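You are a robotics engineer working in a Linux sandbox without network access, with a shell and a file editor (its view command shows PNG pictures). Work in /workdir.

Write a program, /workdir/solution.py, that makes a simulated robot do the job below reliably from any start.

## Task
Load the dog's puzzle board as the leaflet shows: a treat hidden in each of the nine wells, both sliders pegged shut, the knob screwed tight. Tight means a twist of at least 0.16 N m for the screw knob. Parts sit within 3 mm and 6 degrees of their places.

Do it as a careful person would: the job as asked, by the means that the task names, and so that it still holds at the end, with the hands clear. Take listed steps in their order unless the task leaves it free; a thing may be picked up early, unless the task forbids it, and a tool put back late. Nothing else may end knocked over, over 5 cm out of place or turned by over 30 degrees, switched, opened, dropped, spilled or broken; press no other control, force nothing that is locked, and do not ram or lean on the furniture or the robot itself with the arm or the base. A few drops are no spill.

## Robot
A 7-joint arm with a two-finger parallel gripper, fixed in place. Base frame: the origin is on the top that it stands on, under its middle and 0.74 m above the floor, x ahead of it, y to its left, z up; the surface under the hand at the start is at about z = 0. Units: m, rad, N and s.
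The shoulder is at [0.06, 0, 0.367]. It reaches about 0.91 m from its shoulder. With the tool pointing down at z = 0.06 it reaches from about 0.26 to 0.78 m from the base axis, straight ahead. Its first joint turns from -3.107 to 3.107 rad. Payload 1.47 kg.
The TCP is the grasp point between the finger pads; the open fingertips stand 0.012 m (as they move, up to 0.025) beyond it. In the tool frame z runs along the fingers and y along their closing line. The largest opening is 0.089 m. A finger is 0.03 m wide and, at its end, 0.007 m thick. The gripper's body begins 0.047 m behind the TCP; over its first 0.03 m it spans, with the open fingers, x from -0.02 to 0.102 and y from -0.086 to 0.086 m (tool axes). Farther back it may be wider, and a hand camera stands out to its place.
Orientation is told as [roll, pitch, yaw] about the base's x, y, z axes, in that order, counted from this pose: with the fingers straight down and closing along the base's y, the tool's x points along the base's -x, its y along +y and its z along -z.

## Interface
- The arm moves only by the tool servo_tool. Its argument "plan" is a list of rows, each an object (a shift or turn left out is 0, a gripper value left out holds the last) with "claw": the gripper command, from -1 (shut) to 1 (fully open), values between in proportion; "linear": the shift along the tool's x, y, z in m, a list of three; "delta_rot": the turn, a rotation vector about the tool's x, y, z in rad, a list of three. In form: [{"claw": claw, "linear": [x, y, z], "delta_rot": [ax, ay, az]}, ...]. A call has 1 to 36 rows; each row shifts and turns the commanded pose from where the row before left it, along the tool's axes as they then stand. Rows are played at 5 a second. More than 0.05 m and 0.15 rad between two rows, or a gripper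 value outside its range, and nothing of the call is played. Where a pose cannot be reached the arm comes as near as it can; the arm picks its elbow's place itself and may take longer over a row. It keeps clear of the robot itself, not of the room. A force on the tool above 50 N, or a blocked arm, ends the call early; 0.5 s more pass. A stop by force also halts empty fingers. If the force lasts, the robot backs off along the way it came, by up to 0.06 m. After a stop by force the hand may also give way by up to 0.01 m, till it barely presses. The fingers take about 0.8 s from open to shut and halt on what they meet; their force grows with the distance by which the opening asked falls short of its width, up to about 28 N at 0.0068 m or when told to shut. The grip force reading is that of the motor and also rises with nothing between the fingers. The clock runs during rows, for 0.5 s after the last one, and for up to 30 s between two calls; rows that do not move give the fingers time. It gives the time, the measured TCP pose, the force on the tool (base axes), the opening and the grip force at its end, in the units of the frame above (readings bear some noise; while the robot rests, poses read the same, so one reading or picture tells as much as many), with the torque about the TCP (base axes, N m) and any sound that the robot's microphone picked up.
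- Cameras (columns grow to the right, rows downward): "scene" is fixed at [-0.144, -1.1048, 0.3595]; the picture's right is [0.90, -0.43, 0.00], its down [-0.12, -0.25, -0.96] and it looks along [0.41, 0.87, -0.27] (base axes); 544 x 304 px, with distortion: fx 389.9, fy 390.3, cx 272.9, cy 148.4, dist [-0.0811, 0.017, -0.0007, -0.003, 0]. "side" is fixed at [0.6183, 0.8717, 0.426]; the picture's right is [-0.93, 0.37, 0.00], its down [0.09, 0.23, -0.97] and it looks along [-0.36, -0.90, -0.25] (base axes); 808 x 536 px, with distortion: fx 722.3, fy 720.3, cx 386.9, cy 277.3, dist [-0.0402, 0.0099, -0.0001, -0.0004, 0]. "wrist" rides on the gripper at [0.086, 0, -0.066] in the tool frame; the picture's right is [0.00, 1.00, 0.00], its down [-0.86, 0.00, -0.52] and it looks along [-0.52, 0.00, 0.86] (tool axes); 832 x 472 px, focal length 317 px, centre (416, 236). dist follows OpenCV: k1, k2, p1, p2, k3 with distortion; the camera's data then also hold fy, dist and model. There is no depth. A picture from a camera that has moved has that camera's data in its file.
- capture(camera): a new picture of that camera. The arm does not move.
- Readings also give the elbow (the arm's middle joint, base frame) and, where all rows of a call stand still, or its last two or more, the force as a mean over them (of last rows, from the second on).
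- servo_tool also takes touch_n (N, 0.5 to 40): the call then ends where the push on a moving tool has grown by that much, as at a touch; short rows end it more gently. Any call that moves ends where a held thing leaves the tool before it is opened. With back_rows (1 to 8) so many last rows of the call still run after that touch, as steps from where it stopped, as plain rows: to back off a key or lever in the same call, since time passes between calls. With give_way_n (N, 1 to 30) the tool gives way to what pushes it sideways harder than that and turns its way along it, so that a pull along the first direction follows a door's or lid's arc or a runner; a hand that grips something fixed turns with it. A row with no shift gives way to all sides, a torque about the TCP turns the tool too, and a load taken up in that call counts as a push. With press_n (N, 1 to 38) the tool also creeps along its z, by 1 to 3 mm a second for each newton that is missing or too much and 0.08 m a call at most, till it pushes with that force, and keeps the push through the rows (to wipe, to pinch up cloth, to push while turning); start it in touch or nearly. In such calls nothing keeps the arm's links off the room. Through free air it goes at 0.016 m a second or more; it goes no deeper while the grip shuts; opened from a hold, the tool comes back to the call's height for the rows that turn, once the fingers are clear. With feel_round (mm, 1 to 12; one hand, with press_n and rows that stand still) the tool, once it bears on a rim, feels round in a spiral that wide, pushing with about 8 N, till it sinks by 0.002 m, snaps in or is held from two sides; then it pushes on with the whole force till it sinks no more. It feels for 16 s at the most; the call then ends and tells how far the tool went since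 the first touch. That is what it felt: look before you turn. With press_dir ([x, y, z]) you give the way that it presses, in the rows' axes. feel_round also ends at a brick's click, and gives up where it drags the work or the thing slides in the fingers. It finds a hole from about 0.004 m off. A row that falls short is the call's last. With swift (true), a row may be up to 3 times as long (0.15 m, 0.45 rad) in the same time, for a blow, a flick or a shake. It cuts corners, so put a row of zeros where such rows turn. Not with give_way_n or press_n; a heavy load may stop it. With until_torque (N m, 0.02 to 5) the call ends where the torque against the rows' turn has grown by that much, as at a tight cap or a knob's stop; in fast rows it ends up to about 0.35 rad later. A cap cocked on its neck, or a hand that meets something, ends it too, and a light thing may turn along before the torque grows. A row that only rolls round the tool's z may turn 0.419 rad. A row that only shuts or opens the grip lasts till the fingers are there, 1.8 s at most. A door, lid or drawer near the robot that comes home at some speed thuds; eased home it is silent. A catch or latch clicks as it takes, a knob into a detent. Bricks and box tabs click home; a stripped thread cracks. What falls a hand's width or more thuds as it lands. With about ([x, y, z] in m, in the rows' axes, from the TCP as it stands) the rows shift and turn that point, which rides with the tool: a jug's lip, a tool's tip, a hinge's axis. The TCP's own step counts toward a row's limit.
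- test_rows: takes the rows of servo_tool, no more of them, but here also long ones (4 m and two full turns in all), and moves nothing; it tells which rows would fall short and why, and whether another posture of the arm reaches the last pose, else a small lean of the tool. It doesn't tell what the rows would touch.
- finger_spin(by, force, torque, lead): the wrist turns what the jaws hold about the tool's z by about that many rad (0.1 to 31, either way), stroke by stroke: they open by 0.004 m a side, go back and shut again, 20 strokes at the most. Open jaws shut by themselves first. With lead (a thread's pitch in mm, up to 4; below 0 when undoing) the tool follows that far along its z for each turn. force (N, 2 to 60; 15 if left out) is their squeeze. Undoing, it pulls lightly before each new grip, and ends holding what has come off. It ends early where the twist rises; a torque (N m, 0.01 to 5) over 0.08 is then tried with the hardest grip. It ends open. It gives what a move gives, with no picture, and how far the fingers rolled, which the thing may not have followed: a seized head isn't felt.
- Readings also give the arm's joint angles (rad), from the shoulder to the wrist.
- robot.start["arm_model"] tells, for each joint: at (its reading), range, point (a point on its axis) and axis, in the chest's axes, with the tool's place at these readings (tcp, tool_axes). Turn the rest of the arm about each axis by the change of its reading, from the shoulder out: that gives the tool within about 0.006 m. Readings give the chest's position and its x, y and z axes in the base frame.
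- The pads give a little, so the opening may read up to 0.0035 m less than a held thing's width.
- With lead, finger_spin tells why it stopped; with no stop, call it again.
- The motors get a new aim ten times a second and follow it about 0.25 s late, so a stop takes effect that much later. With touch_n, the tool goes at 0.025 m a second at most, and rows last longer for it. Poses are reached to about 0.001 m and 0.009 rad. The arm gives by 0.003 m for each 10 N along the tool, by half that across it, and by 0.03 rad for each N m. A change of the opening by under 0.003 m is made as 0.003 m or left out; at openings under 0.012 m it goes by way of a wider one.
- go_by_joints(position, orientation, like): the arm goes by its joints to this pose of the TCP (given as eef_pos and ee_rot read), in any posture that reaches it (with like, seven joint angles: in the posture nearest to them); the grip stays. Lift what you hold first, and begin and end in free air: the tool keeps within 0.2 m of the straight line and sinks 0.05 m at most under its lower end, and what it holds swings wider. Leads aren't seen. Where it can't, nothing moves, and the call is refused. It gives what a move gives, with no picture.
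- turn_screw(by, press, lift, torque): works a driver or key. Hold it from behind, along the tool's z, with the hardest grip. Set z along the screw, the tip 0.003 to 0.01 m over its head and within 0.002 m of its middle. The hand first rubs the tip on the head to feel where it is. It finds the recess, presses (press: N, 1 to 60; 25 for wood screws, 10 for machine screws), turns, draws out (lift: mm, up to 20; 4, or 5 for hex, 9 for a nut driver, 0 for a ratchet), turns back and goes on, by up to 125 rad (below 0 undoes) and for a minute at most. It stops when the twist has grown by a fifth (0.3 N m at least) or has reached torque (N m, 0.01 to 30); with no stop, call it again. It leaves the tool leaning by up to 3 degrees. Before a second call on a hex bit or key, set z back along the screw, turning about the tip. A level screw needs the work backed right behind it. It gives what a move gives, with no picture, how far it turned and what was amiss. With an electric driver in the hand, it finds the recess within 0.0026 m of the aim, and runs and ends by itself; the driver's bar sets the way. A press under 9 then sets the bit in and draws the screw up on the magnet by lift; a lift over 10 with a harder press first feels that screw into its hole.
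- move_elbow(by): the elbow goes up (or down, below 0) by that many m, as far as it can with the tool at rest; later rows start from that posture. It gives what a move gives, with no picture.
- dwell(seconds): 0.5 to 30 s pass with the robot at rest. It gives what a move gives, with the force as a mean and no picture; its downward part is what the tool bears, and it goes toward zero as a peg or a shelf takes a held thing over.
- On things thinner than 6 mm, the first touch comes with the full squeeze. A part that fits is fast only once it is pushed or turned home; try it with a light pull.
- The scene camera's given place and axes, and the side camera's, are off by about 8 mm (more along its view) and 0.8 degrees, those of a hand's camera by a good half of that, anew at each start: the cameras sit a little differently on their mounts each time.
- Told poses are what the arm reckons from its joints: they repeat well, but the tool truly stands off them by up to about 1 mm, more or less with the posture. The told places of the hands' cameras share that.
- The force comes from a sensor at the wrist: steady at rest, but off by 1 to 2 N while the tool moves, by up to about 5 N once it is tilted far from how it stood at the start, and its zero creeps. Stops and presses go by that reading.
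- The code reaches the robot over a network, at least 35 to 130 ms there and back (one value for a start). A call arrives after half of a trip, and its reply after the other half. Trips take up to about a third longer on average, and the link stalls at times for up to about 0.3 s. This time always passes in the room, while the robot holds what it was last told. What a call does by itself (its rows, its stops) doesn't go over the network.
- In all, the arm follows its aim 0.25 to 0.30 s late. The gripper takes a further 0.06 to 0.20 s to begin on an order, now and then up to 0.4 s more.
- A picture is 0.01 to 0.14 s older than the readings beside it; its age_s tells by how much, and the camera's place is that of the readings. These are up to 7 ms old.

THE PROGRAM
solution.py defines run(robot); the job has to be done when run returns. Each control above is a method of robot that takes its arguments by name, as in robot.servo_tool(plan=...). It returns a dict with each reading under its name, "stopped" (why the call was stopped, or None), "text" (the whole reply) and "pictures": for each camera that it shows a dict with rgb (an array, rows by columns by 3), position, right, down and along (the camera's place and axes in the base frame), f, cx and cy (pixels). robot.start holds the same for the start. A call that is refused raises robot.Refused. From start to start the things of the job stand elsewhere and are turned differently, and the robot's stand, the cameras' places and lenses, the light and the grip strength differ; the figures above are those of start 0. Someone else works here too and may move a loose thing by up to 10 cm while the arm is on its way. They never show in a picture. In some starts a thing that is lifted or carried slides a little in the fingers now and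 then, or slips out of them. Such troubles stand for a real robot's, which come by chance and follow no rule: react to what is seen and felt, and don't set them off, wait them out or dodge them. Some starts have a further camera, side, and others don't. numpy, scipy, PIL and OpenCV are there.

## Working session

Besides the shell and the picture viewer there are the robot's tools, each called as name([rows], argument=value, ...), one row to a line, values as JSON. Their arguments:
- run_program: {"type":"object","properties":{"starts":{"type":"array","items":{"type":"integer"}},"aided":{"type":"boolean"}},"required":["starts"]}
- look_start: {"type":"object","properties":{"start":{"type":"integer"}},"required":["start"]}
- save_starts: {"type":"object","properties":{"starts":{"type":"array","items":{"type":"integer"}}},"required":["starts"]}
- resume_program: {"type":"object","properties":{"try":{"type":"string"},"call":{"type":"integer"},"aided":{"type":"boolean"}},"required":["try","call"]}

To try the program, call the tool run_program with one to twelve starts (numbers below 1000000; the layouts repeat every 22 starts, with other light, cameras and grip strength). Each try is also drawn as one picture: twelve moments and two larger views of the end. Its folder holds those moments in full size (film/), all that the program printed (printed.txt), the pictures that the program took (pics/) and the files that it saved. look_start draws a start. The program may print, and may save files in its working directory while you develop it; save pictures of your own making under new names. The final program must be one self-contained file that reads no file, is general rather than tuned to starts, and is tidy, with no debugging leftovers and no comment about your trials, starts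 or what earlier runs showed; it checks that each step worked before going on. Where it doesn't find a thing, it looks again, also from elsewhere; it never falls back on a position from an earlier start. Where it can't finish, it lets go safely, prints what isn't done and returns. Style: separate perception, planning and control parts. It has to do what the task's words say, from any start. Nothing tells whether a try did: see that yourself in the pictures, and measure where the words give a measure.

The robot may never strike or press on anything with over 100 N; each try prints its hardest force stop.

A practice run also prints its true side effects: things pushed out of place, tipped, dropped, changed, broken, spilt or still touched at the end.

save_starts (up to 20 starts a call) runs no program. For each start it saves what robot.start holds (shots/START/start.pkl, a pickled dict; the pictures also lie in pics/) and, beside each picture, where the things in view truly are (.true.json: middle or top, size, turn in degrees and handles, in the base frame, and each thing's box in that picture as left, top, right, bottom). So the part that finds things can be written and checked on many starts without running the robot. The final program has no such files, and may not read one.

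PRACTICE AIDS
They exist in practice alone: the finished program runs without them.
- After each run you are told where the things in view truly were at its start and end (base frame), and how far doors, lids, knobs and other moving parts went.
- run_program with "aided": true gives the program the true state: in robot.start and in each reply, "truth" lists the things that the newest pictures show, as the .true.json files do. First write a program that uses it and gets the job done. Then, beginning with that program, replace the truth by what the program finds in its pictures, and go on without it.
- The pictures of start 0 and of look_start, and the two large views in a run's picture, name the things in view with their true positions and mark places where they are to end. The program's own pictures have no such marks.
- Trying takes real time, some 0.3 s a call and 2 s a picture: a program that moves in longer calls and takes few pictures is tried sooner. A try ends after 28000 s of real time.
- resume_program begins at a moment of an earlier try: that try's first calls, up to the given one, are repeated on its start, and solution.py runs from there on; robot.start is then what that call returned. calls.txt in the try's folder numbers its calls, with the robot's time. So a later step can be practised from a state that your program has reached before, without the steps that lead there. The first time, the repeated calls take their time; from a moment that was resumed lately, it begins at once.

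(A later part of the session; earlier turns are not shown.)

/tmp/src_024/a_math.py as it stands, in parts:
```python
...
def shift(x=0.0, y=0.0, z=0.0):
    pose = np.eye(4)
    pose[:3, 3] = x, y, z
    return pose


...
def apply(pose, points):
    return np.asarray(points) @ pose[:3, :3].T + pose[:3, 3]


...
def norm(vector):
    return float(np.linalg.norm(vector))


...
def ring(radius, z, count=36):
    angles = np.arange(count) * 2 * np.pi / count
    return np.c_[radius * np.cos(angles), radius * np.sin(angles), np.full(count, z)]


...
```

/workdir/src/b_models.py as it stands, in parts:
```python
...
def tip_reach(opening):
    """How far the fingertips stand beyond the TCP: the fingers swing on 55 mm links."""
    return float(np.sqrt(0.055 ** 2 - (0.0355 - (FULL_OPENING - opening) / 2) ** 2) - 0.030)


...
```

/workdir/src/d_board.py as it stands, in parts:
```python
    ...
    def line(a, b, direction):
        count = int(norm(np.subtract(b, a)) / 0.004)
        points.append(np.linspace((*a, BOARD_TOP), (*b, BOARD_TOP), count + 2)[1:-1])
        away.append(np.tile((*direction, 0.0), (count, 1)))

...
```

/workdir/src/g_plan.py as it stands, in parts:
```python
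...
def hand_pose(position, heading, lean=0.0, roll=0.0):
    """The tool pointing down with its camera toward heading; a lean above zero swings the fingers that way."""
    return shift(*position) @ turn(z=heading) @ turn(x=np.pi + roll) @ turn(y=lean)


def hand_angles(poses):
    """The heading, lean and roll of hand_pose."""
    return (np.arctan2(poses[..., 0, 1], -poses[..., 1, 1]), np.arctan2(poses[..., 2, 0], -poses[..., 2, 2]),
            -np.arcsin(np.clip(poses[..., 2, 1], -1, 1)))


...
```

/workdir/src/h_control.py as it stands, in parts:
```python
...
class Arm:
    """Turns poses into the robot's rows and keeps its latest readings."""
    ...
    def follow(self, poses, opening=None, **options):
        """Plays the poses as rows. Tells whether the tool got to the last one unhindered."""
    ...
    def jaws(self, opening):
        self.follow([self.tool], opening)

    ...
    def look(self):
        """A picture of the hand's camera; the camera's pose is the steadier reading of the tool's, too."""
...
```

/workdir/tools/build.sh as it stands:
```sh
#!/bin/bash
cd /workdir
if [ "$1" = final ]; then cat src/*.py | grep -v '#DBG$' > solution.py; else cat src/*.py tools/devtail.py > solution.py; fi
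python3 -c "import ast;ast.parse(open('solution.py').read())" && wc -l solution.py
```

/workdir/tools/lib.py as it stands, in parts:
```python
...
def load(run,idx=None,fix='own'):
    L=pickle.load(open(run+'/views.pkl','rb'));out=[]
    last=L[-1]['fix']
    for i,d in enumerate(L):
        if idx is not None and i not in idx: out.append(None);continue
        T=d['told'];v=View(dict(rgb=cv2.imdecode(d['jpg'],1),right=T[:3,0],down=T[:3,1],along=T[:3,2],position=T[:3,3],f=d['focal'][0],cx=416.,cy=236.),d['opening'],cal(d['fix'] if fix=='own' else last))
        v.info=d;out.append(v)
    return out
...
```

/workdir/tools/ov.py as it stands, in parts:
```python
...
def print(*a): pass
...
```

```bash
cd /workdir && cat > dev.py <<'EOF'
def _run(robot):
    arm = Arm(robot)
    def truth():
        arm.look()
        tip = apply(arm.tool, (0, 0, 0.025))
        t = min((t for t in robot.truth if 'treat' in t['name']), key=lambda t: norm(np.array(t['centre'][:2]) - tip[:2]))
        _b.print(t['centre'], t['tilt'], t['foot_top_z'], 'tip', tip)
        return t
    t = truth()
    arm.jaws(0.0)
    h, lean, _ = hand_angles(arm.tool)
    def tool(z): return hand_pose((*t['centre'][:2], z), h, lean) @ shift(z=-tip_reach(0))
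    for force in (3, 6, 10, 15):
        arm.line(tool(0.048), 0.02)
        arm.line(tool(0.037), 0.001, touch_n=force)
        _b.print('force', force, 'tip z', round(apply(arm.tool, (0, 0, tip_reach(0)))[2], 4), arm.force, bool(arm.stopped), arm.opening)
        arm.line(tool(0.09), 0.02)
        if abs((truth()['tilt'] + 45) % 90 - 45) < 3: break
EOF
tools/build.sh; grep -n "pic 28" runs/034_start1079/trace.txt; grep -n "pic 37" runs/024_start125/trace.txt;  grep -n "pic 31" runs/024_start130/trace.txt runs/020_start117/trace.txt
```

```text
2590 solution.py
208:160 capture {'camera': 'wrist'} -> pic 28 None
283:216 capture {'camera': 'wrist'} -> pic 37 None
runs/024_start130/trace.txt:223:171 capture {'camera': 'wrist'} -> pic 31 None
runs/020_start117/trace.txt:231:170 capture {'camera': 'wrist'} -> pic 31 None
```

resume_program(try="034_start1032", call=206, aided=true)

```text
start 1032: the program ran to its end; ended at 282 s after 18 calls; force stops 0; side effects: none; picture: runs/035_start1032/film.png
truly, at the start (base frame, m): puzzle board middle [0.248, 0.07, 0.031], turned -89.0 degrees; liver treat middle [0.197, 0.415, 0.012], turned -115.0 degrees; liver treat middle [0.186, 0.37, 0.012], turned -98.0 degrees; liver treat middle [0.175, 0.325, 0.012], turned -104.0 degrees; liver treat middle [0.242, 0.404, 0.012], turned -110.0 degrees; liver treat middle [0.231, 0.359, 0.012], turned -93.0 degrees; liver treat middle [0.22, 0.314, 0.012], turned -99.0 degrees; liver treat middle [0.287, 0.392, 0.012], turned -105.0 degrees; liver treat middle [0.276, 0.348, 0.012], turned -111.0 degrees; liver treat middle [0.264, 0.303, 0.012], turned -94.0 degrees; cover cup middle [0.345, -0.187, 0.024], turned -22.0 degrees; cover cup middle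 [0.355, -0.26, 0.024], turned 0.0 degrees; cover cup middle [0.351, -0.362, 0.024], turned -4.0 degrees; bone block middle [0.283, -0.15, 0.013], turned -88.0 degrees; bone block middle [0.263, -0.257, 0.013], turned -90.0 degrees; slider lid middle [0.122, -0.187, 0.016], turned -84.0 degrees
truly, at the end (base frame, m): puzzle board middle [0.248, 0.07, 0.031], turned -89.0 degrees; liver treat middle [0.279, -0.055, 0.016], turned 166.0 degrees; liver treat middle [0.178, 0.114, 0.018], turned -132.0 degrees; liver treat middle [0.242, 0.106, 0.026], turned -149.0 degrees; liver treat middle [0.275, 0.197, 0.016], turned -88.0 degrees; liver treat middle [0.313, 0.071, 0.029], turned -164.0 degrees; liver treat middle [0.311, 0.135, 0.029], turned -149.0 degrees; liver treat middle [0.18, 0.023, 0.018], turned -163.0 degrees; liver treat middle [0.244, 0.034, 0.026], turned -164.0 degrees; liver treat middle [0.314, 0.006, 0.031], turned -178.0 degrees; cover cup middle [0.345, -0.187, 0.024], turned -22.0 degrees; cover cup middle [0.355, -0.26, 0.024], turned 0.0 degrees; cover cup middle [0.351, -0.362, 0.024], turned -4.0 degrees; bone block middle [0.283, -0.15, 0.013], turned -88.0 degrees; bone block middle [0.263, -0.257, 0.013], turned -90.0 degrees; slider lid middle [0.122, -0.187, 0.016], turned -84.0 degrees
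[0.314, 0.007, 0.031] 14 [0.021, 0.042] tip [0.313 0.007 0.091]
force 3 tip z 0.0406 [-0.4 -0.2  0. ] True 0.0
[0.314, 0.007, 0.031] 13 [0.021, 0.042] tip [0.313 0.007 0.089]
force 6 tip z 0.0406 [-0.3 -0.3  0.9] True 0.0
[0.314, 0.007, 0.031] 13 [0.021, 0.042] tip [0.314 0.007 0.089]
force 10 tip z 0.0407 [-0.6 -0.3  1.2] True 0.0
[0.314, 0.006, 0.031] 13 [0.021, 0.042] tip [0.313 0.007 0.089]
force 15 tip z 0.0402 [-2.7  0.5 12.8] False 0.0
[0.314, 0.006, 0.031] 13 [0.021, 0.042] tip [0.312 0.006 0.086]
real 22 cpu 0
```

resume_program(try="024_start130", call=170, aided=true)

```text
start 130: the program ran to its end; ended at 252 s after 18 calls; force stops 0; side effects: none; picture: runs/036_start130/film.png
truly, at the start (base frame, m): puzzle board middle [0.248, 0.07, 0.031], turned -89.0 degrees; liver treat middle [0.197, 0.415, 0.012], turned -115.0 degrees; liver treat middle [0.186, 0.37, 0.012], turned -98.0 degrees; liver treat middle [0.175, 0.325, 0.012], turned -104.0 degrees; liver treat middle [0.242, 0.404, 0.012], turned -110.0 degrees; liver treat middle [0.231, 0.359, 0.012], turned -93.0 degrees; liver treat middle [0.22, 0.314, 0.012], turned -99.0 degrees; liver treat middle [0.287, 0.392, 0.012], turned -105.0 degrees; liver treat middle [0.276, 0.348, 0.012], turned -111.0 degrees; liver treat middle [0.264, 0.303, 0.012], turned -94.0 degrees; cover cup middle [0.345, -0.187, 0.024], turned -22.0 degrees; cover cup middle [0.355, -0.26, 0.024], turned 0.0 degrees; cover cup middle [0.351, -0.362, 0.024], turned -4.0 degrees; bone block middle [0.283, -0.15, 0.013], turned -88.0 degrees; bone block middle [0.263, -0.257, 0.013], turned -90.0 degrees; slider lid middle [0.122, -0.187, 0.016], turned -84.0 degrees
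truly, at the end (base frame, m): puzzle board middle [0.248, 0.07, 0.031], turned -89.0 degrees; liver treat middle [0.243, 0.106, 0.026], turned -149.0 degrees; liver treat middle [0.244, 0.034, 0.026], turned -165.0 degrees; liver treat middle [0.275, 0.197, 0.016], turned -89.0 degrees; liver treat middle [0.231, 0.359, 0.012], turned -93.0 degrees; liver treat middle [0.312, 0.137, 0.031], turned -149.0 degrees; liver treat middle [0.18, 0.024, 0.018], turned -161.0 degrees; liver treat middle [0.179, 0.113, 0.018], turned -137.0 degrees; liver treat middle [0.264, 0.303, 0.012], turned -94.0 degrees; cover cup middle [0.345, -0.187, 0.024], turned -22.0 degrees; cover cup middle [0.355, -0.26, 0.024], turned 0.0 degrees; cover cup middle [0.351, -0.362, 0.024], turned -4.0 degrees; bone block middle [0.283, -0.15, 0.013], turned -88.0 degrees; bone block middle [0.263, -0.257, 0.013], turned -90.0 degrees; slider lid middle [0.122, -0.187, 0.016], turned -84.0 degrees; locking peg middle [0.288, -0.328, 0.025], turned 7.0 degrees
[0.312, 0.137, 0.031] 20 [0.021, 0.042] tip [0.31  0.135 0.091]
force 3 tip z 0.0412 [-0.3  0.7  0.1] True 0.0
[0.312, 0.137, 0.031] 20 [0.021, 0.042] tip [0.312 0.137 0.089]
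force 6 tip z 0.0406 [0.1 0.8 1.2] True 0.0
[0.312, 0.137, 0.031] 20 [0.021, 0.041] tip [0.311 0.137 0.088]
force 10 tip z 0.0407 [-0.7  0.7  1.5] True 0.0
[0.312, 0.137, 0.031] 19 [0.021, 0.041] tip [0.311 0.136 0.089]
force 15 tip z 0.0398 [-2.7 -0.5  8.7] False 0.0
[0.312, 0.137, 0.031] 19 [0.021, 0.041] tip [0.311 0.136 0.086]
real 25 cpu 0
```

```bash
cd /workdir && cat > dev.py <<'EOF'
def _run(robot):
    arm = Arm(robot)
    def truth():
        arm.look()
        tip = apply(arm.tool, (0, 0, 0.025))
        t = min((t for t in robot.truth if 'treat' in t['name']), key=lambda t: norm(np.array(t['centre'][:2]) - tip[:2]))
        _b.print(t['centre'], t['tilt'], t['yaw'], t['foot_top_z'])
        return t
    t = truth()
    arm.jaws(0.0)
    h, lean, _ = hand_angles(arm.tool)
    def tool(z): return hand_pose((*t['centre'][:2], z), h, lean) @ shift(z=-tip_reach(0))
    for radius in (0.002, 0.003, 0.004):
        arm.line(tool(0.048), 0.02)
        arm.line(tool(0.037), 0.001, touch_n=3)
        z = apply(arm.tool, (0, 0, tip_reach(0)))[2]
        arm.follow([shift(*p) @ tool(z - 0.0012) for p in np.vstack([[0, 0, 0], ring(radius, 0, 12), ring(radius, 0, 12)[:2], [0, 0, 0]])], touch_n=15)
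        _b.print('radius', radius, 'tip z', round(z, 4), arm.force, bool(arm.stopped), arm.opening)
        arm.line(tool(0.09), 0.02)
        if abs((truth()['tilt'] + 45) % 90 - 45) < 3: break
EOF
```

```text
(no output)
```

resume_program(try="034_start1032", call=206, aided=true)

```text
start 1032: the program ran to its end; ended at 287 s after 17 calls; force stops 0; side effects: none; picture: runs/037_start1032/film.png
truly, at the start (base frame, m): puzzle board middle [0.248, 0.07, 0.031], turned -89.0 degrees; liver treat middle [0.197, 0.415, 0.012], turned -115.0 degrees; liver treat middle [0.186, 0.37, 0.012], turned -98.0 degrees; liver treat middle [0.175, 0.325, 0.012], turned -104.0 degrees; liver treat middle [0.242, 0.404, 0.012], turned -110.0 degrees; liver treat middle [0.231, 0.359, 0.012], turned -93.0 degrees; liver treat middle [0.22, 0.314, 0.012], turned -99.0 degrees; liver treat middle [0.287, 0.392, 0.012], turned -105.0 degrees; liver treat middle [0.276, 0.348, 0.012], turned -111.0 degrees; liver treat middle [0.264, 0.303, 0.012], turned -94.0 degrees; cover cup middle [0.345, -0.187, 0.024], turned -22.0 degrees; cover cup middle [0.355, -0.26, 0.024], turned 0.0 degrees; cover cup middle [0.351, -0.362, 0.024], turned -4.0 degrees; bone block middle [0.283, -0.15, 0.013], turned -88.0 degrees; bone block middle [0.263, -0.257, 0.013], turned -90.0 degrees; slider lid middle [0.122, -0.187, 0.016], turned -84.0 degrees
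truly, at the end (base frame, m): puzzle board middle [0.248, 0.07, 0.031], turned -89.0 degrees; liver treat middle [0.279, -0.055, 0.016], turned 166.0 degrees; liver treat middle [0.178, 0.114, 0.018], turned -132.0 degrees; liver treat middle [0.242, 0.106, 0.026], turned -149.0 degrees; liver treat middle [0.313, 0.071, 0.029], turned -164.0 degrees; liver treat middle [0.311, 0.135, 0.029], turned -149.0 degrees; liver treat middle [0.244, 0.034, 0.026], turned -164.0 degrees; liver treat middle [0.313, 0.007, 0.031], turned -178.0 degrees; cover cup middle [0.345, -0.187, 0.024], turned -22.0 degrees; cover cup middle [0.355, -0.26, 0.024], turned 0.0 degrees; cover cup middle [0.351, -0.362, 0.024], turned -4.0 degrees; bone block middle [0.283, -0.15, 0.013], turned -88.0 degrees; bone block middle [0.263, -0.257, 0.013], turned -90.0 degrees; slider lid middle [0.122, -0.187, 0.016], turned -84.0 degrees; locking peg middle [0.288, -0.328, 0.025], turned 7.0 degrees; slider lid middle [0.147, -0.285, 0.016], turned -82.0 degrees
[0.314, 0.007, 0.031] 14 -178.0 [0.021, 0.042]
radius 0.002 tip z 0.0406 [-0.2 -1.5  3.7] False 0.0
[0.313, 0.007, 0.032] 14 -176.0 [0.021, 0.042]
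radius 0.003 tip z 0.0408 [0.2 0.5 4.2] False 0.0
[0.312, 0.007, 0.032] 25 -177.0 [0.021, 0.042]
radius 0.004 tip z 0.0418 [-0.1  0.9  2.2] False 0.0
[0.313, 0.007, 0.031] 23 -178.0 [0.021, 0.042]
real 33 cpu 0
```

resume_program(try="024_start130", call=170, aided=true)

```text
start 130: the program ran to its end; ended at 247 s after 12 calls; force stops 0; side effects: none; picture: runs/038_start130/film.png
truly, at the start (base frame, m): puzzle board middle [0.248, 0.07, 0.031], turned -89.0 degrees; liver treat middle [0.197, 0.415, 0.012], turned -115.0 degrees; liver treat middle [0.186, 0.37, 0.012], turned -98.0 degrees; liver treat middle [0.175, 0.325, 0.012], turned -104.0 degrees; liver treat middle [0.242, 0.404, 0.012], turned -110.0 degrees; liver treat middle [0.231, 0.359, 0.012], turned -93.0 degrees; liver treat middle [0.22, 0.314, 0.012], turned -99.0 degrees; liver treat middle [0.287, 0.392, 0.012], turned -105.0 degrees; liver treat middle [0.276, 0.348, 0.012], turned -111.0 degrees; liver treat middle [0.264, 0.303, 0.012], turned -94.0 degrees; cover cup middle [0.345, -0.187, 0.024], turned -22.0 degrees; cover cup middle [0.355, -0.26, 0.024], turned 0.0 degrees; cover cup middle [0.351, -0.362, 0.024], turned -4.0 degrees; bone block middle [0.283, -0.15, 0.013], turned -88.0 degrees; bone block middle [0.263, -0.257, 0.013], turned -90.0 degrees; slider lid middle [0.122, -0.187, 0.016], turned -84.0 degrees
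truly, at the end (base frame, m): puzzle board middle [0.248, 0.07, 0.031], turned -89.0 degrees; liver treat middle [0.243, 0.106, 0.026], turned -149.0 degrees; liver treat middle [0.244, 0.034, 0.026], turned -165.0 degrees; liver treat middle [0.28, -0.056, 0.016], turned 163.0 degrees; liver treat middle [0.275, 0.197, 0.016], turned -89.0 degrees; liver treat middle [0.231, 0.359, 0.012], turned -93.0 degrees; liver treat middle [0.311, 0.136, 0.029], turned -149.0 degrees; liver treat middle [0.18, 0.024, 0.018], turned -161.0 degrees; liver treat middle [0.179, 0.113, 0.018], turned -137.0 degrees; liver treat middle [0.264, 0.303, 0.012], turned -94.0 degrees; cover cup middle [0.345, -0.187, 0.024], turned -22.0 degrees; cover cup middle [0.355, -0.26, 0.024], turned 0.0 degrees; cover cup middle [0.351, -0.362, 0.024], turned -4.0 degrees; bone block middle [0.283, -0.15, 0.013], turned -88.0 degrees; bone block middle [0.263, -0.257, 0.013], turned -90.0 degrees; slider lid middle [0.122, -0.187, 0.016], turned -84.0 degrees
[0.312, 0.137, 0.031] 20 -149.0 [0.021, 0.042]
radius 0.002 tip z 0.0411 [0.6 0.3 1.8] False 0.0
[0.313, 0.137, 0.031] 19 -149.0 [0.021, 0.041]
radius 0.003 tip z 0.0409 [-0.5  1.  -0.4] False 0.0
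[0.311, 0.136, 0.029] 0 -149.0 [0.021, 0.037]
real 21 cpu 0
```

```bash
cd /workdir && : > dev.py; python3 - <<'EOF'
import pickle,numpy as np,collections
np.set_printoptions(suppress=True,linewidth=200,precision=2)
R=pickle.load(open('/tmp/e5.pkl','rb'))
by=collections.defaultdict(list)
for r in R: by[r[0]].append(r[2:])
W=[];M=[]
for k,v in by.items():
    v=np.array(v);f=v[:,7]<4
    if f.sum()==3: W.append(v[:,:2].var(0,ddof=1));M.append(v[:,:2].mean(0))
    if not f.all(): print(k,v[:,0],v[:,7],'held x',v[:,9],'z',v[:,11])
print('within sd',np.sqrt(np.mean(W,0)),'between sd',np.sqrt(np.var(M,0)-np.mean(W,0)/3))
A=np.array([r[2:] for r in R]);A=A[A[:,7]<4]
print(np.histogram(A[:,0],np.arange(-2.5,2.6,.5))[0],np.histogram(A[:,1],np.arange(-2.5,2.6,.5))[0])
for j,n in ((4,'down x'),(8,'lean'),(9,'held x'),(11,'held z'),(6,'agree')): print(n,np.corrcoef(A[:,0],A[:,j])[0,1].round(2),np.polyfit(A[:,j],A[:,0],1),A[:,j].mean().round(2),A[:,j].std().round(2))
print('down y',np.corrcoef(A[:,1],A[:,5])[0,1].round(2),np.polyfit(A[:,5],A[:,1],1))
print(collections.Counter(A[:,8].round(1)))
EOF
```

```text
020_start117 [-1.42 -3.57 -1.55] [ 0. 14.  0.] held x [1.95 1.07 1.02] z [33.71 33.97 33.49]
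024_start125 [-0.1  -0.14 -1.94] [ 0.  0. 20.] held x [3.51 3.85 2.86] z [33.19 33.74 32.81]
024_start130 [-0.14 -0.65 -0.92] [20.  0.  0.] held x [1.82 1.66 1.48] z [33.8  33.52 32.92]
034_start1032 [-1.31 -0.41 -2.94] [ 0.  0. 14.] held x [2.31 2.88 1.69] z [32.64 32.62 33.42]
within sd [0.61 0.47] between sd [0.12  nan]
[ 0  4 12 28 45 33 27  3  0  0] [ 0  0  2 22 47 60 18  3  0  0]
down x 0.36 [ 0.55 -0.14] 0.02 0.44
lean -0.08 [-0.37 -0.2 ] -0.2 0.15
held x 0.08 [ 0.03 -0.19] 2.4 1.87
held z 0.14 [ 0.19 -6.54] 33.14 0.48
agree -0.07 [-0.56  0.32] 0.79 0.08
down y 0.58 [0.75 0.01]
Counter({np.float64(-0.3): 83, np.float64(-0.1): 31, np.float64(-0.2): 25, np.float64(0.3): 9, np.float64(-0.0): 4})<stdin>:11: RuntimeWarning: invalid value encountered in sqrt
```

```bash
cd /workdir && ls start0 start0/pics; cat start0/pics/000_side.json | head -30; ls shots | head -3; ls shots/1001 shots/1001/pics; python3 -c "
import json;d=json.load(open('shots/1001/pics/000_side.true.json' if __import__('os').path.exists('shots/1001/pics/000_side.true.json') else 'shots/1001/pics/000_scene.true.json'));print(type(d));print(str(d)[:1500])"
```

```text
start0:
pics

start0/pics:
000_scene.json
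000_scene.png
000_side.json
000_side.png
000_wrist.json
000_wrist.png
{"position": [0.6183, 0.8717, 0.426], "right": [-0.929, 0.3701, 0.0], "down": [0.0927, 0.2327, -0.9681], "along": [-0.3583, -0.8994, -0.2504], "f": 722.3, "cx": 386.9, "cy": 277.3, "fy": 720.3, "dist": [-0.0402, 0.0099, -0.0001, -0.0004, 0], "model": "radial", "age_s": 0.042}0
1
10
shots/1001:
pics
start.pkl

shots/1001/pics:
000_scene.json
000_scene.png
000_scene.true.json
000_side.json
000_side.png
000_side.true.json
000_wrist.json
000_wrist.png
000_wrist.true.json
<class 'dict'>
{'time_s': 0.0, 'things': [{'name': 'puzzle board', 'centre': [0.247, -0.174, 0.031], 'size': [0.32, 0.21, 0.062], 'yaw': -90.0, 'tilt': 0, 'foot_top_z': [0.0, 0.062], 'box': [301, 228, 521, 391]}, {'name': 'liver treat', 'centre': [0.222, 0.185, 0.012], 'size': [0.016, 0.016, 0.016], 'yaw': -113.0, 'tilt': 0, 'foot_top_z': [0.004, 0.02], 'box': [609, 252, 621, 264]}, {'name': 'liver treat', 'centre': [0.213, 0.14, 0.012], 'size': [0.016, 0.016, 0.016], 'yaw': -96.0, 'tilt': 0, 'foot_top_z': [0.004, 0.02], 'box': [582, 252, 593, 264]}, {'name': 'liver treat', 'centre': [0.203, 0.095, 0.012], 'size': [0.016, 0.016, 0.016], 'yaw': -102.0, 'tilt': 0, 'foot_top_z': [0.004, 0.02], 'box': [554, 251, 565, 263]}, {'name': 'liver treat', 'centre': [0.267, 0.175, 0.012], 'size': [0.016, 0.016, 0.016], 'yaw': -108.0, 'tilt': 0, 'foot_top_z': [0.004, 0.02], 'box': [611, 278, 623, 290]}, {'name': 'liver treat', 'centre': [0.258, 0.13, 0.012], 'size': [0.016, 0.016, 0.016], 'yaw': -91.0, 'tilt': 0, 'foot_top_z': [0.004, 0.02], 'box': [583, 277, 596, 289]}, {'name': 'liver treat', 'centre': [0.248, 0.085, 0.012], 'size': [0.016, 0.016, 0.016], 'yaw': -97.0, 'tilt': 0, 'foot_top_z': [0.004, 0.02], 'box': [555, 276, 568, 288]}, {'name': 'liver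 treat', 'centre': [0.312, 0.166, 0.012], 'size': [0.016, 0.016, 0.016], 'yaw': -103.0, 'tilt': 0, 'foot_top_z': [0.004, 0.02], 'box': [614, 305, 627, 317]}, {'name': 'liver treat', 'centre': [0.303, 0.121, 0.012], 'size': [0.016, 0.016, 0.016], 'yaw': -
```

View /workdir/start0/pics/000_side.png

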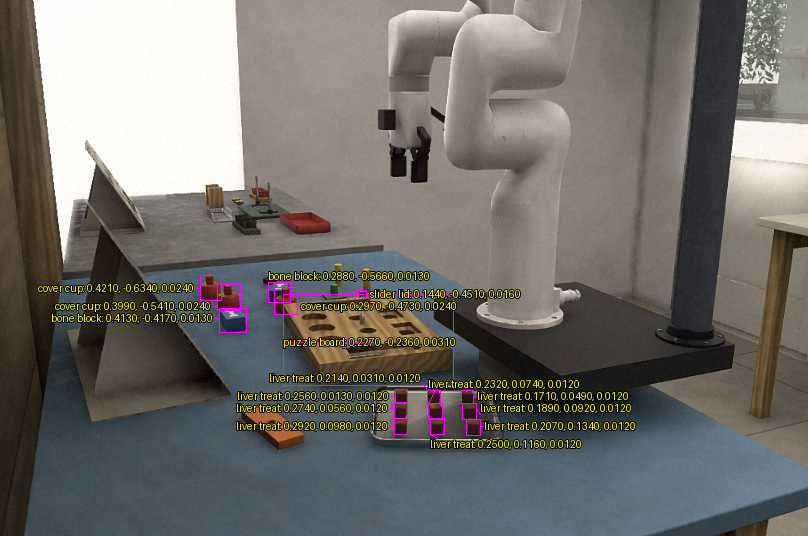

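```bash
cd /workdir && cp -r src /tmp/src_034 && sed -n 300,531p src/g_plan.py
```

```text
            return max(self.awkwardness(p, obstacles) for p in [start, *self.track(start, ahead)])

        best, least = [], worst(posture) - 0.05
        limit = max(TOO_AWKWARD, self.awkwardness(posture, obstacles) + 0.5)
        for side in (1, -1) if least > 0 else ():
            path = []
            for step in self.swing(posture, side):
                path, cost = path + [step], self.awkwardness(step, obstacles)
                if cost > limit:
                    break
                if cost < least and worst(step) < least:
                    best, least = path, worst(step)
        return best

    def leg(self, posture, way, obstacles):
        """As much of a way as goes without a new swing: its last posture, its length and its worst awkwardness."""
        costs = []
        for step in self.track(posture, way):
            cost = self.awkwardness(step, obstacles)
            if len(costs) >= LOOKAHEAD and cost > max(costs[:LOOKAHEAD]) + 0.3:
                break
            posture, costs = step, costs + [cost]
        return posture, len(costs), max(costs)

    def rehearse(self, posture, way, obstacles):
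        """The worst awkwardness on a way, if the elbow is swung anew before each leg of it."""
        worst = 0.0
        while way:
            posture = [posture, *self.best_swing(posture, way[:LOOKAHEAD], obstacles)][-1]
            posture, length, cost = self.leg(posture, way, obstacles)
            way, worst = way[length:], max(worst, cost)
        return worst


# =============================================================================
# Planning: grips
# =============================================================================

LEANS = (0.0, -0.15, 0.15, -0.3, 0.3, -0.45, 0.45, -0.55, 0.6)
LEAN_LIMITS = (-0.53, 1.05)
JAW_PLAY = 0.014
HOVER = 0.045


@dataclass(eq=False)
class Grip:
    """How to take a thing: the tool's pose on it, its width there, and the way back from there."""
    thing: Thing
    pose: np.ndarray
    width: float
    back: np.ndarray
    cost: float

    def tool(self, off=0.0):
        return shift(*(self.back * off)) @ self.thing.pose @ self.pose

    def has_room(self, obstacles):
        way = np.array([self.tool(off) for off in np.linspace(0, HOVER, 4)])
        return clearances(way, hand_balls(self.width + JAW_PLAY), obstacles).min() > 0

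    def fits_round(self):
        """Whether the open fingers get to the grip without meeting another portion of the thing itself."""
        opening = self.width + JAW_PLAY
        faces = cuboid((-0.015, 0, 0.015), (-opening / 2, opening / 2), tip_reach(opening) - np.arange(0, 0.07, 0.004))
        points = np.vstack([apply(self.tool(off), faces) for off in np.linspace(0, HOVER, 8)])
        return min(body.at(self.thing.pose).distance(points).min() for body in self.thing.kind.bodies) > 0.001


def grip_pose(kind, lean):
    """The tool's pose in the frame of a part that it holds, with the camera toward x; None if too little is held."""
    tips = max(kind.tips, kind.lowest_tip + 0.015 * abs(np.sin(lean)))
    middle = (tips + kind.height) / 2
    if kind.height - tips < 0.005:
        return None
    return hand_pose((0, 0, middle), 0, lean) @ shift(z=(middle - tips) / np.cos(lean))


def grip_headings(kind):
    """For each width of a part, the indices into HEADINGS that close on it, with how far askew they are."""
    if len(kind.widths) == 1:
        return [(kind.widths[0], [(step, 0) for step in range(24)])]
    askew = (0, -1, 1) if kind is TREAT else (0,)
    return [(width, [((step + a) % 24, a) for step in (first, first + 12) for a in askew])
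            for first, width in zip((0, 6), kind.widths) if width]


def squared(kind, grip):
    """A grip as it is once the closing jaws have turned the part square to them."""
    return grip if len(kind.widths) == 1 else turn(z=-wrap(np.arctan2(grip[1, 1], grip[0, 1]), np.pi / 2)) @ grip


def load_balls(kind, held):
    """A held part as points in the tool's frame."""
    points = []
    for body in kind.bodies:
        xs, ys = (np.linspace(-h, h, int(h / 0.005) + 2) for h in (body.half_x, body.half_y))
        grid = cuboid(xs, ys, (body.bottom, body.top))
        if body.corner:
            grid[:, :2] *= np.minimum(1, body.corner / (np.linalg.norm(grid[:, :2], axis=1, keepdims=True) + 1e-9))
        points.append(apply(held, grid))
    return np.pad(np.vstack(points), ((0, 0), (0, 1)))


def release_height(seat, board, grip, width):
    """How low a part can be brought before the fingers would touch the board."""
    tool = board @ seat.entry(seat.floor) @ grip
    lifts = np.arange(0, 0.045, 0.0005)
    gaps = clearances(np.array([raised(tool, z) for z in lifts]), hand_balls(width + 0.008),
                      [body.at(board) for body in [BOARD_SLAB] + RAILS]).min(0)
    return seat.floor + lifts[np.argmax(gaps > 0.0014)]


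def taking_costs(poses, width, obstacles):
    """For both ways back, straight up and along the tool: each tool pose's cost of gripping there, and that way."""
    balls = hand_balls(width + JAW_PLAY)
    there = pose_cost(poses, balls, obstacles, 0.001)
    backs = np.stack([np.tile(UP, (len(poses), 1)), -poses[:, :3, 2]])
    if not np.isfinite(there).any():
        return np.stack([there, there]), backs
    upward, axial = (pose_cost(hover, balls, obstacles, 0.004) for hover in (raised(poses, HOVER), poses @ shift(z=-HOVER)))
    return np.stack([np.maximum(there, upward), np.maximum(there, axial) + 0.5]), backs


def giving_costs(seat, board, grip, width, obstacles):
    """The cost of bringing a part into its seat, for each of HEADINGS as the part's turn there."""
    grips = np.array([turn(z=heading) @ grip for heading in HEADINGS])
    balls, z = hand_balls(width + 0.008), seat.floor
    if seat.kind is TREAT:
        z = RAIL_TOP + 0.002 - apply(grip, balls[:, :3])[:, 2].min()
    places = [shift(seat.x, seat.y + dy, z) for dy in {0.0, seat.slide}]
    costs = np.max([pose_cost(raised(board @ place @ grips, up), balls, obstacles, least_gap)
                    for place in places for up, least_gap in ((0, 0.001), (HOVER, 0.004))], axis=0)
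    if seat.kind is KNOB:
        return np.max([np.roll(costs, step) for step in range(STROKE_STEPS + 1)], axis=0)
    return costs + (3 * grips[:, 1, 1] ** 2 if seat.slide else 0)


def grips_for(thing, seat, board, obstacles):
    """The grips that bring a thing to its seat without a new one, the best first.

    The knob is taken along its axis. A treat drops farther from a leaning hand, so that leans little if the seat allows.
    """
    kind, found, within_reach = thing.kind, [], False
    for lean in LEANS[:1] if kind is KNOB else LEANS:
        if kind is TREAT and abs(lean) > 0.3 and within_reach:
            break
        tips = grip_pose(kind, lean)
        for width, headings in grip_headings(kind) if tips is not None else ():
            grip = tips @ shift(z=-tip_reach(width))
            poses = np.array([turn(z=HEADINGS[step]) @ grip for step, _ in headings])
            costs, ways = taking_costs(thing.pose @ poses, width, obstacles)
            taking, backs = costs.min(0), ways[costs.argmin(0), range(len(poses))]
            if np.isfinite(taking).any() or kind is TREAT and not within_reach:
                giving = giving_costs(seat, board, grip, width, obstacles)
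                within_reach |= giving.min() < 6
                for (step, askew), pose, cost, back in zip(headings, poses, taking, backs):
                    cost += min(giving[(step + more) % 24] for more in seat.turns())
                    found.append(Grip(thing, pose, width, back, cost + 2.5 * abs(lean) + 5 * width + 3 * abs(askew)))
    return sorted((grip for grip in found if np.isfinite(grip.cost)), key=lambda grip: grip.cost)


def best_turn(seat, board, held, width, obstacles):
    """The turn of a held part in its seat that suits the arm best, or None."""
    costs = giving_costs(seat, board, inverse(held), width, obstacles)
    best = min(seat.turns(), key=lambda step: costs[step])
    return HEADINGS[best] if np.isfinite(costs[best]) else None


def standing_lean(kind, lean):
    """For a part held at this lean: the tool's lean that stands it upright, else on its side, and a cost."""
    options = [(np.inf, 0.0)]
    for rest, slack in ((0, kind.steady), (np.pi / 2, 0.3), (-np.pi / 2, 0.3)):
        wanted = wrap(lean - rest)
        possible = float(np.clip(wanted, *LEAN_LIMITS))
        if abs(wanted - possible) <= slack:
            options.append((7 * abs(rest) + 4 * abs(wanted - possible) + abs(possible), possible))
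    return min(options)[::-1]


def standing_pose(kind, held):
    """The tool's pose, camera toward x, that sets a held part down at the origin."""
    tool = hand_pose((0, 0, 0), 0, standing_lean(kind, hand_angles(inverse(held))[1])[0])
    corners = apply(tool @ held, kind.corners)
    return shift(*-corners[:, :2].mean(0), -corners[:, 2].min()) @ tool


def pinch_grips(kind, width, pinches):
    """Tool poses all round these pinches in a part's x-z plane, and what each is worth for setting it upright."""
    pads = itertools.product((0, -0.005, 0.005, -0.01, 0.01, -0.0125, 0.0125), (0.009, 0.005, 0.0025))
    choices = list(itertools.product(HEADINGS - np.pi, pinches, pads))
    poses = np.array([hand_pose((u, 0, z), 0, lean) @ shift(x, 0, depth - tip_reach(width)) for lean, (u, z), (x, depth) in choices])
    lean, u, z, x, depth = np.array([(lean, *pinch, *pad) for lean, pinch, pad in choices]).T
    prices = np.array([standing_lean(kind, angle)[1] for angle in lean]) + 20 * abs(u) + 100 * abs(x) + 0.004 / depth
    prices += 150 * (z - 0.009) * (kind is TREAT) - 60 * z * np.cos(lean) * (kind is BLOCK)
    return poses[np.isfinite(prices)], prices[np.isfinite(prices)]


def regrips_for(thing, obstacles):
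    """Grips on a thing that lies anyhow or in a corner, to set it down elsewhere and more upright; the best first."""
    kind, found = thing.kind, []
    holds = [(width, headings, kind.pinches, 0) for width, headings in grip_headings(kind)]
    if kind.base:
        holds.append((kind.base[0], [(step, 0) for step in range(0, 24, 6 if kind.period else 1)], kind.base[1], 3))
    for width, headings, pinches, extra in holds:
        grips, prices = pinch_grips(kind, width, pinches)
        for step, askew in headings:
            poses = turn(z=HEADINGS[step]) @ grips
            _, lean, roll = hand_angles(thing.pose @ poses)
            keep = (np.abs(roll) < 0.6) & (lean > LEAN_LIMITS[0] - 0.1) & (lean < LEAN_LIMITS[1] + 0.1)
            for costs, backs in zip(*taking_costs(thing.pose @ poses[keep], width, obstacles)) if keep.any() else ():
                costs = costs + (prices + np.abs(lean) + 4 * np.abs(roll))[keep] + 3 * abs(askew) + extra
                found += [Grip(thing, *grip) for grip in zip(poses[keep], itertools.repeat(width), backs, costs)]

    def can_stand(grip):
        tool = standing_pose(kind, inverse(grip.pose))
        return clearances(tool[None], hand_balls(grip.width + 0.01), [TABLE]).min() > 0.001

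    ranked = sorted((grip for grip in found if np.isfinite(grip.cost)), key=lambda grip: grip.cost)
    return list(itertools.islice((grip for grip in ranked if grip.fits_round() and can_stand(grip)), 40))


def resting_places(points, tool, current, balls, obstacles):
    """Tool poses that set a part down on one of these points, the easiest first. tool does so at the origin.

    The place has to be one where the hand can take the part again from straight above.
    """
    swivels = (0, -0.8, 0.8, -1.6, 1.6, -2.3, 2.3)
    poses = np.array([flat_pose(*point, polar(point)[1] + more) @ tool for point in points for more in swivels])
    radius, azimuth = polar(np.repeat(points, len(swivels), axis=0))
    costs = pose_cost(raised(poses, 0.02), balls, obstacles, 0.012) + np.linalg.norm(poses[:, :3, 3] - current[:3, 3], axis=1)
    costs += 3 * np.abs(radius - 0.45) + 60 * np.maximum(0, np.abs(radius - 0.45) - 0.15) + np.maximum(0, np.abs(azimuth) - 1.8)
    return [poses[i] for i in np.argsort(costs) if np.isfinite(costs[i])]
```

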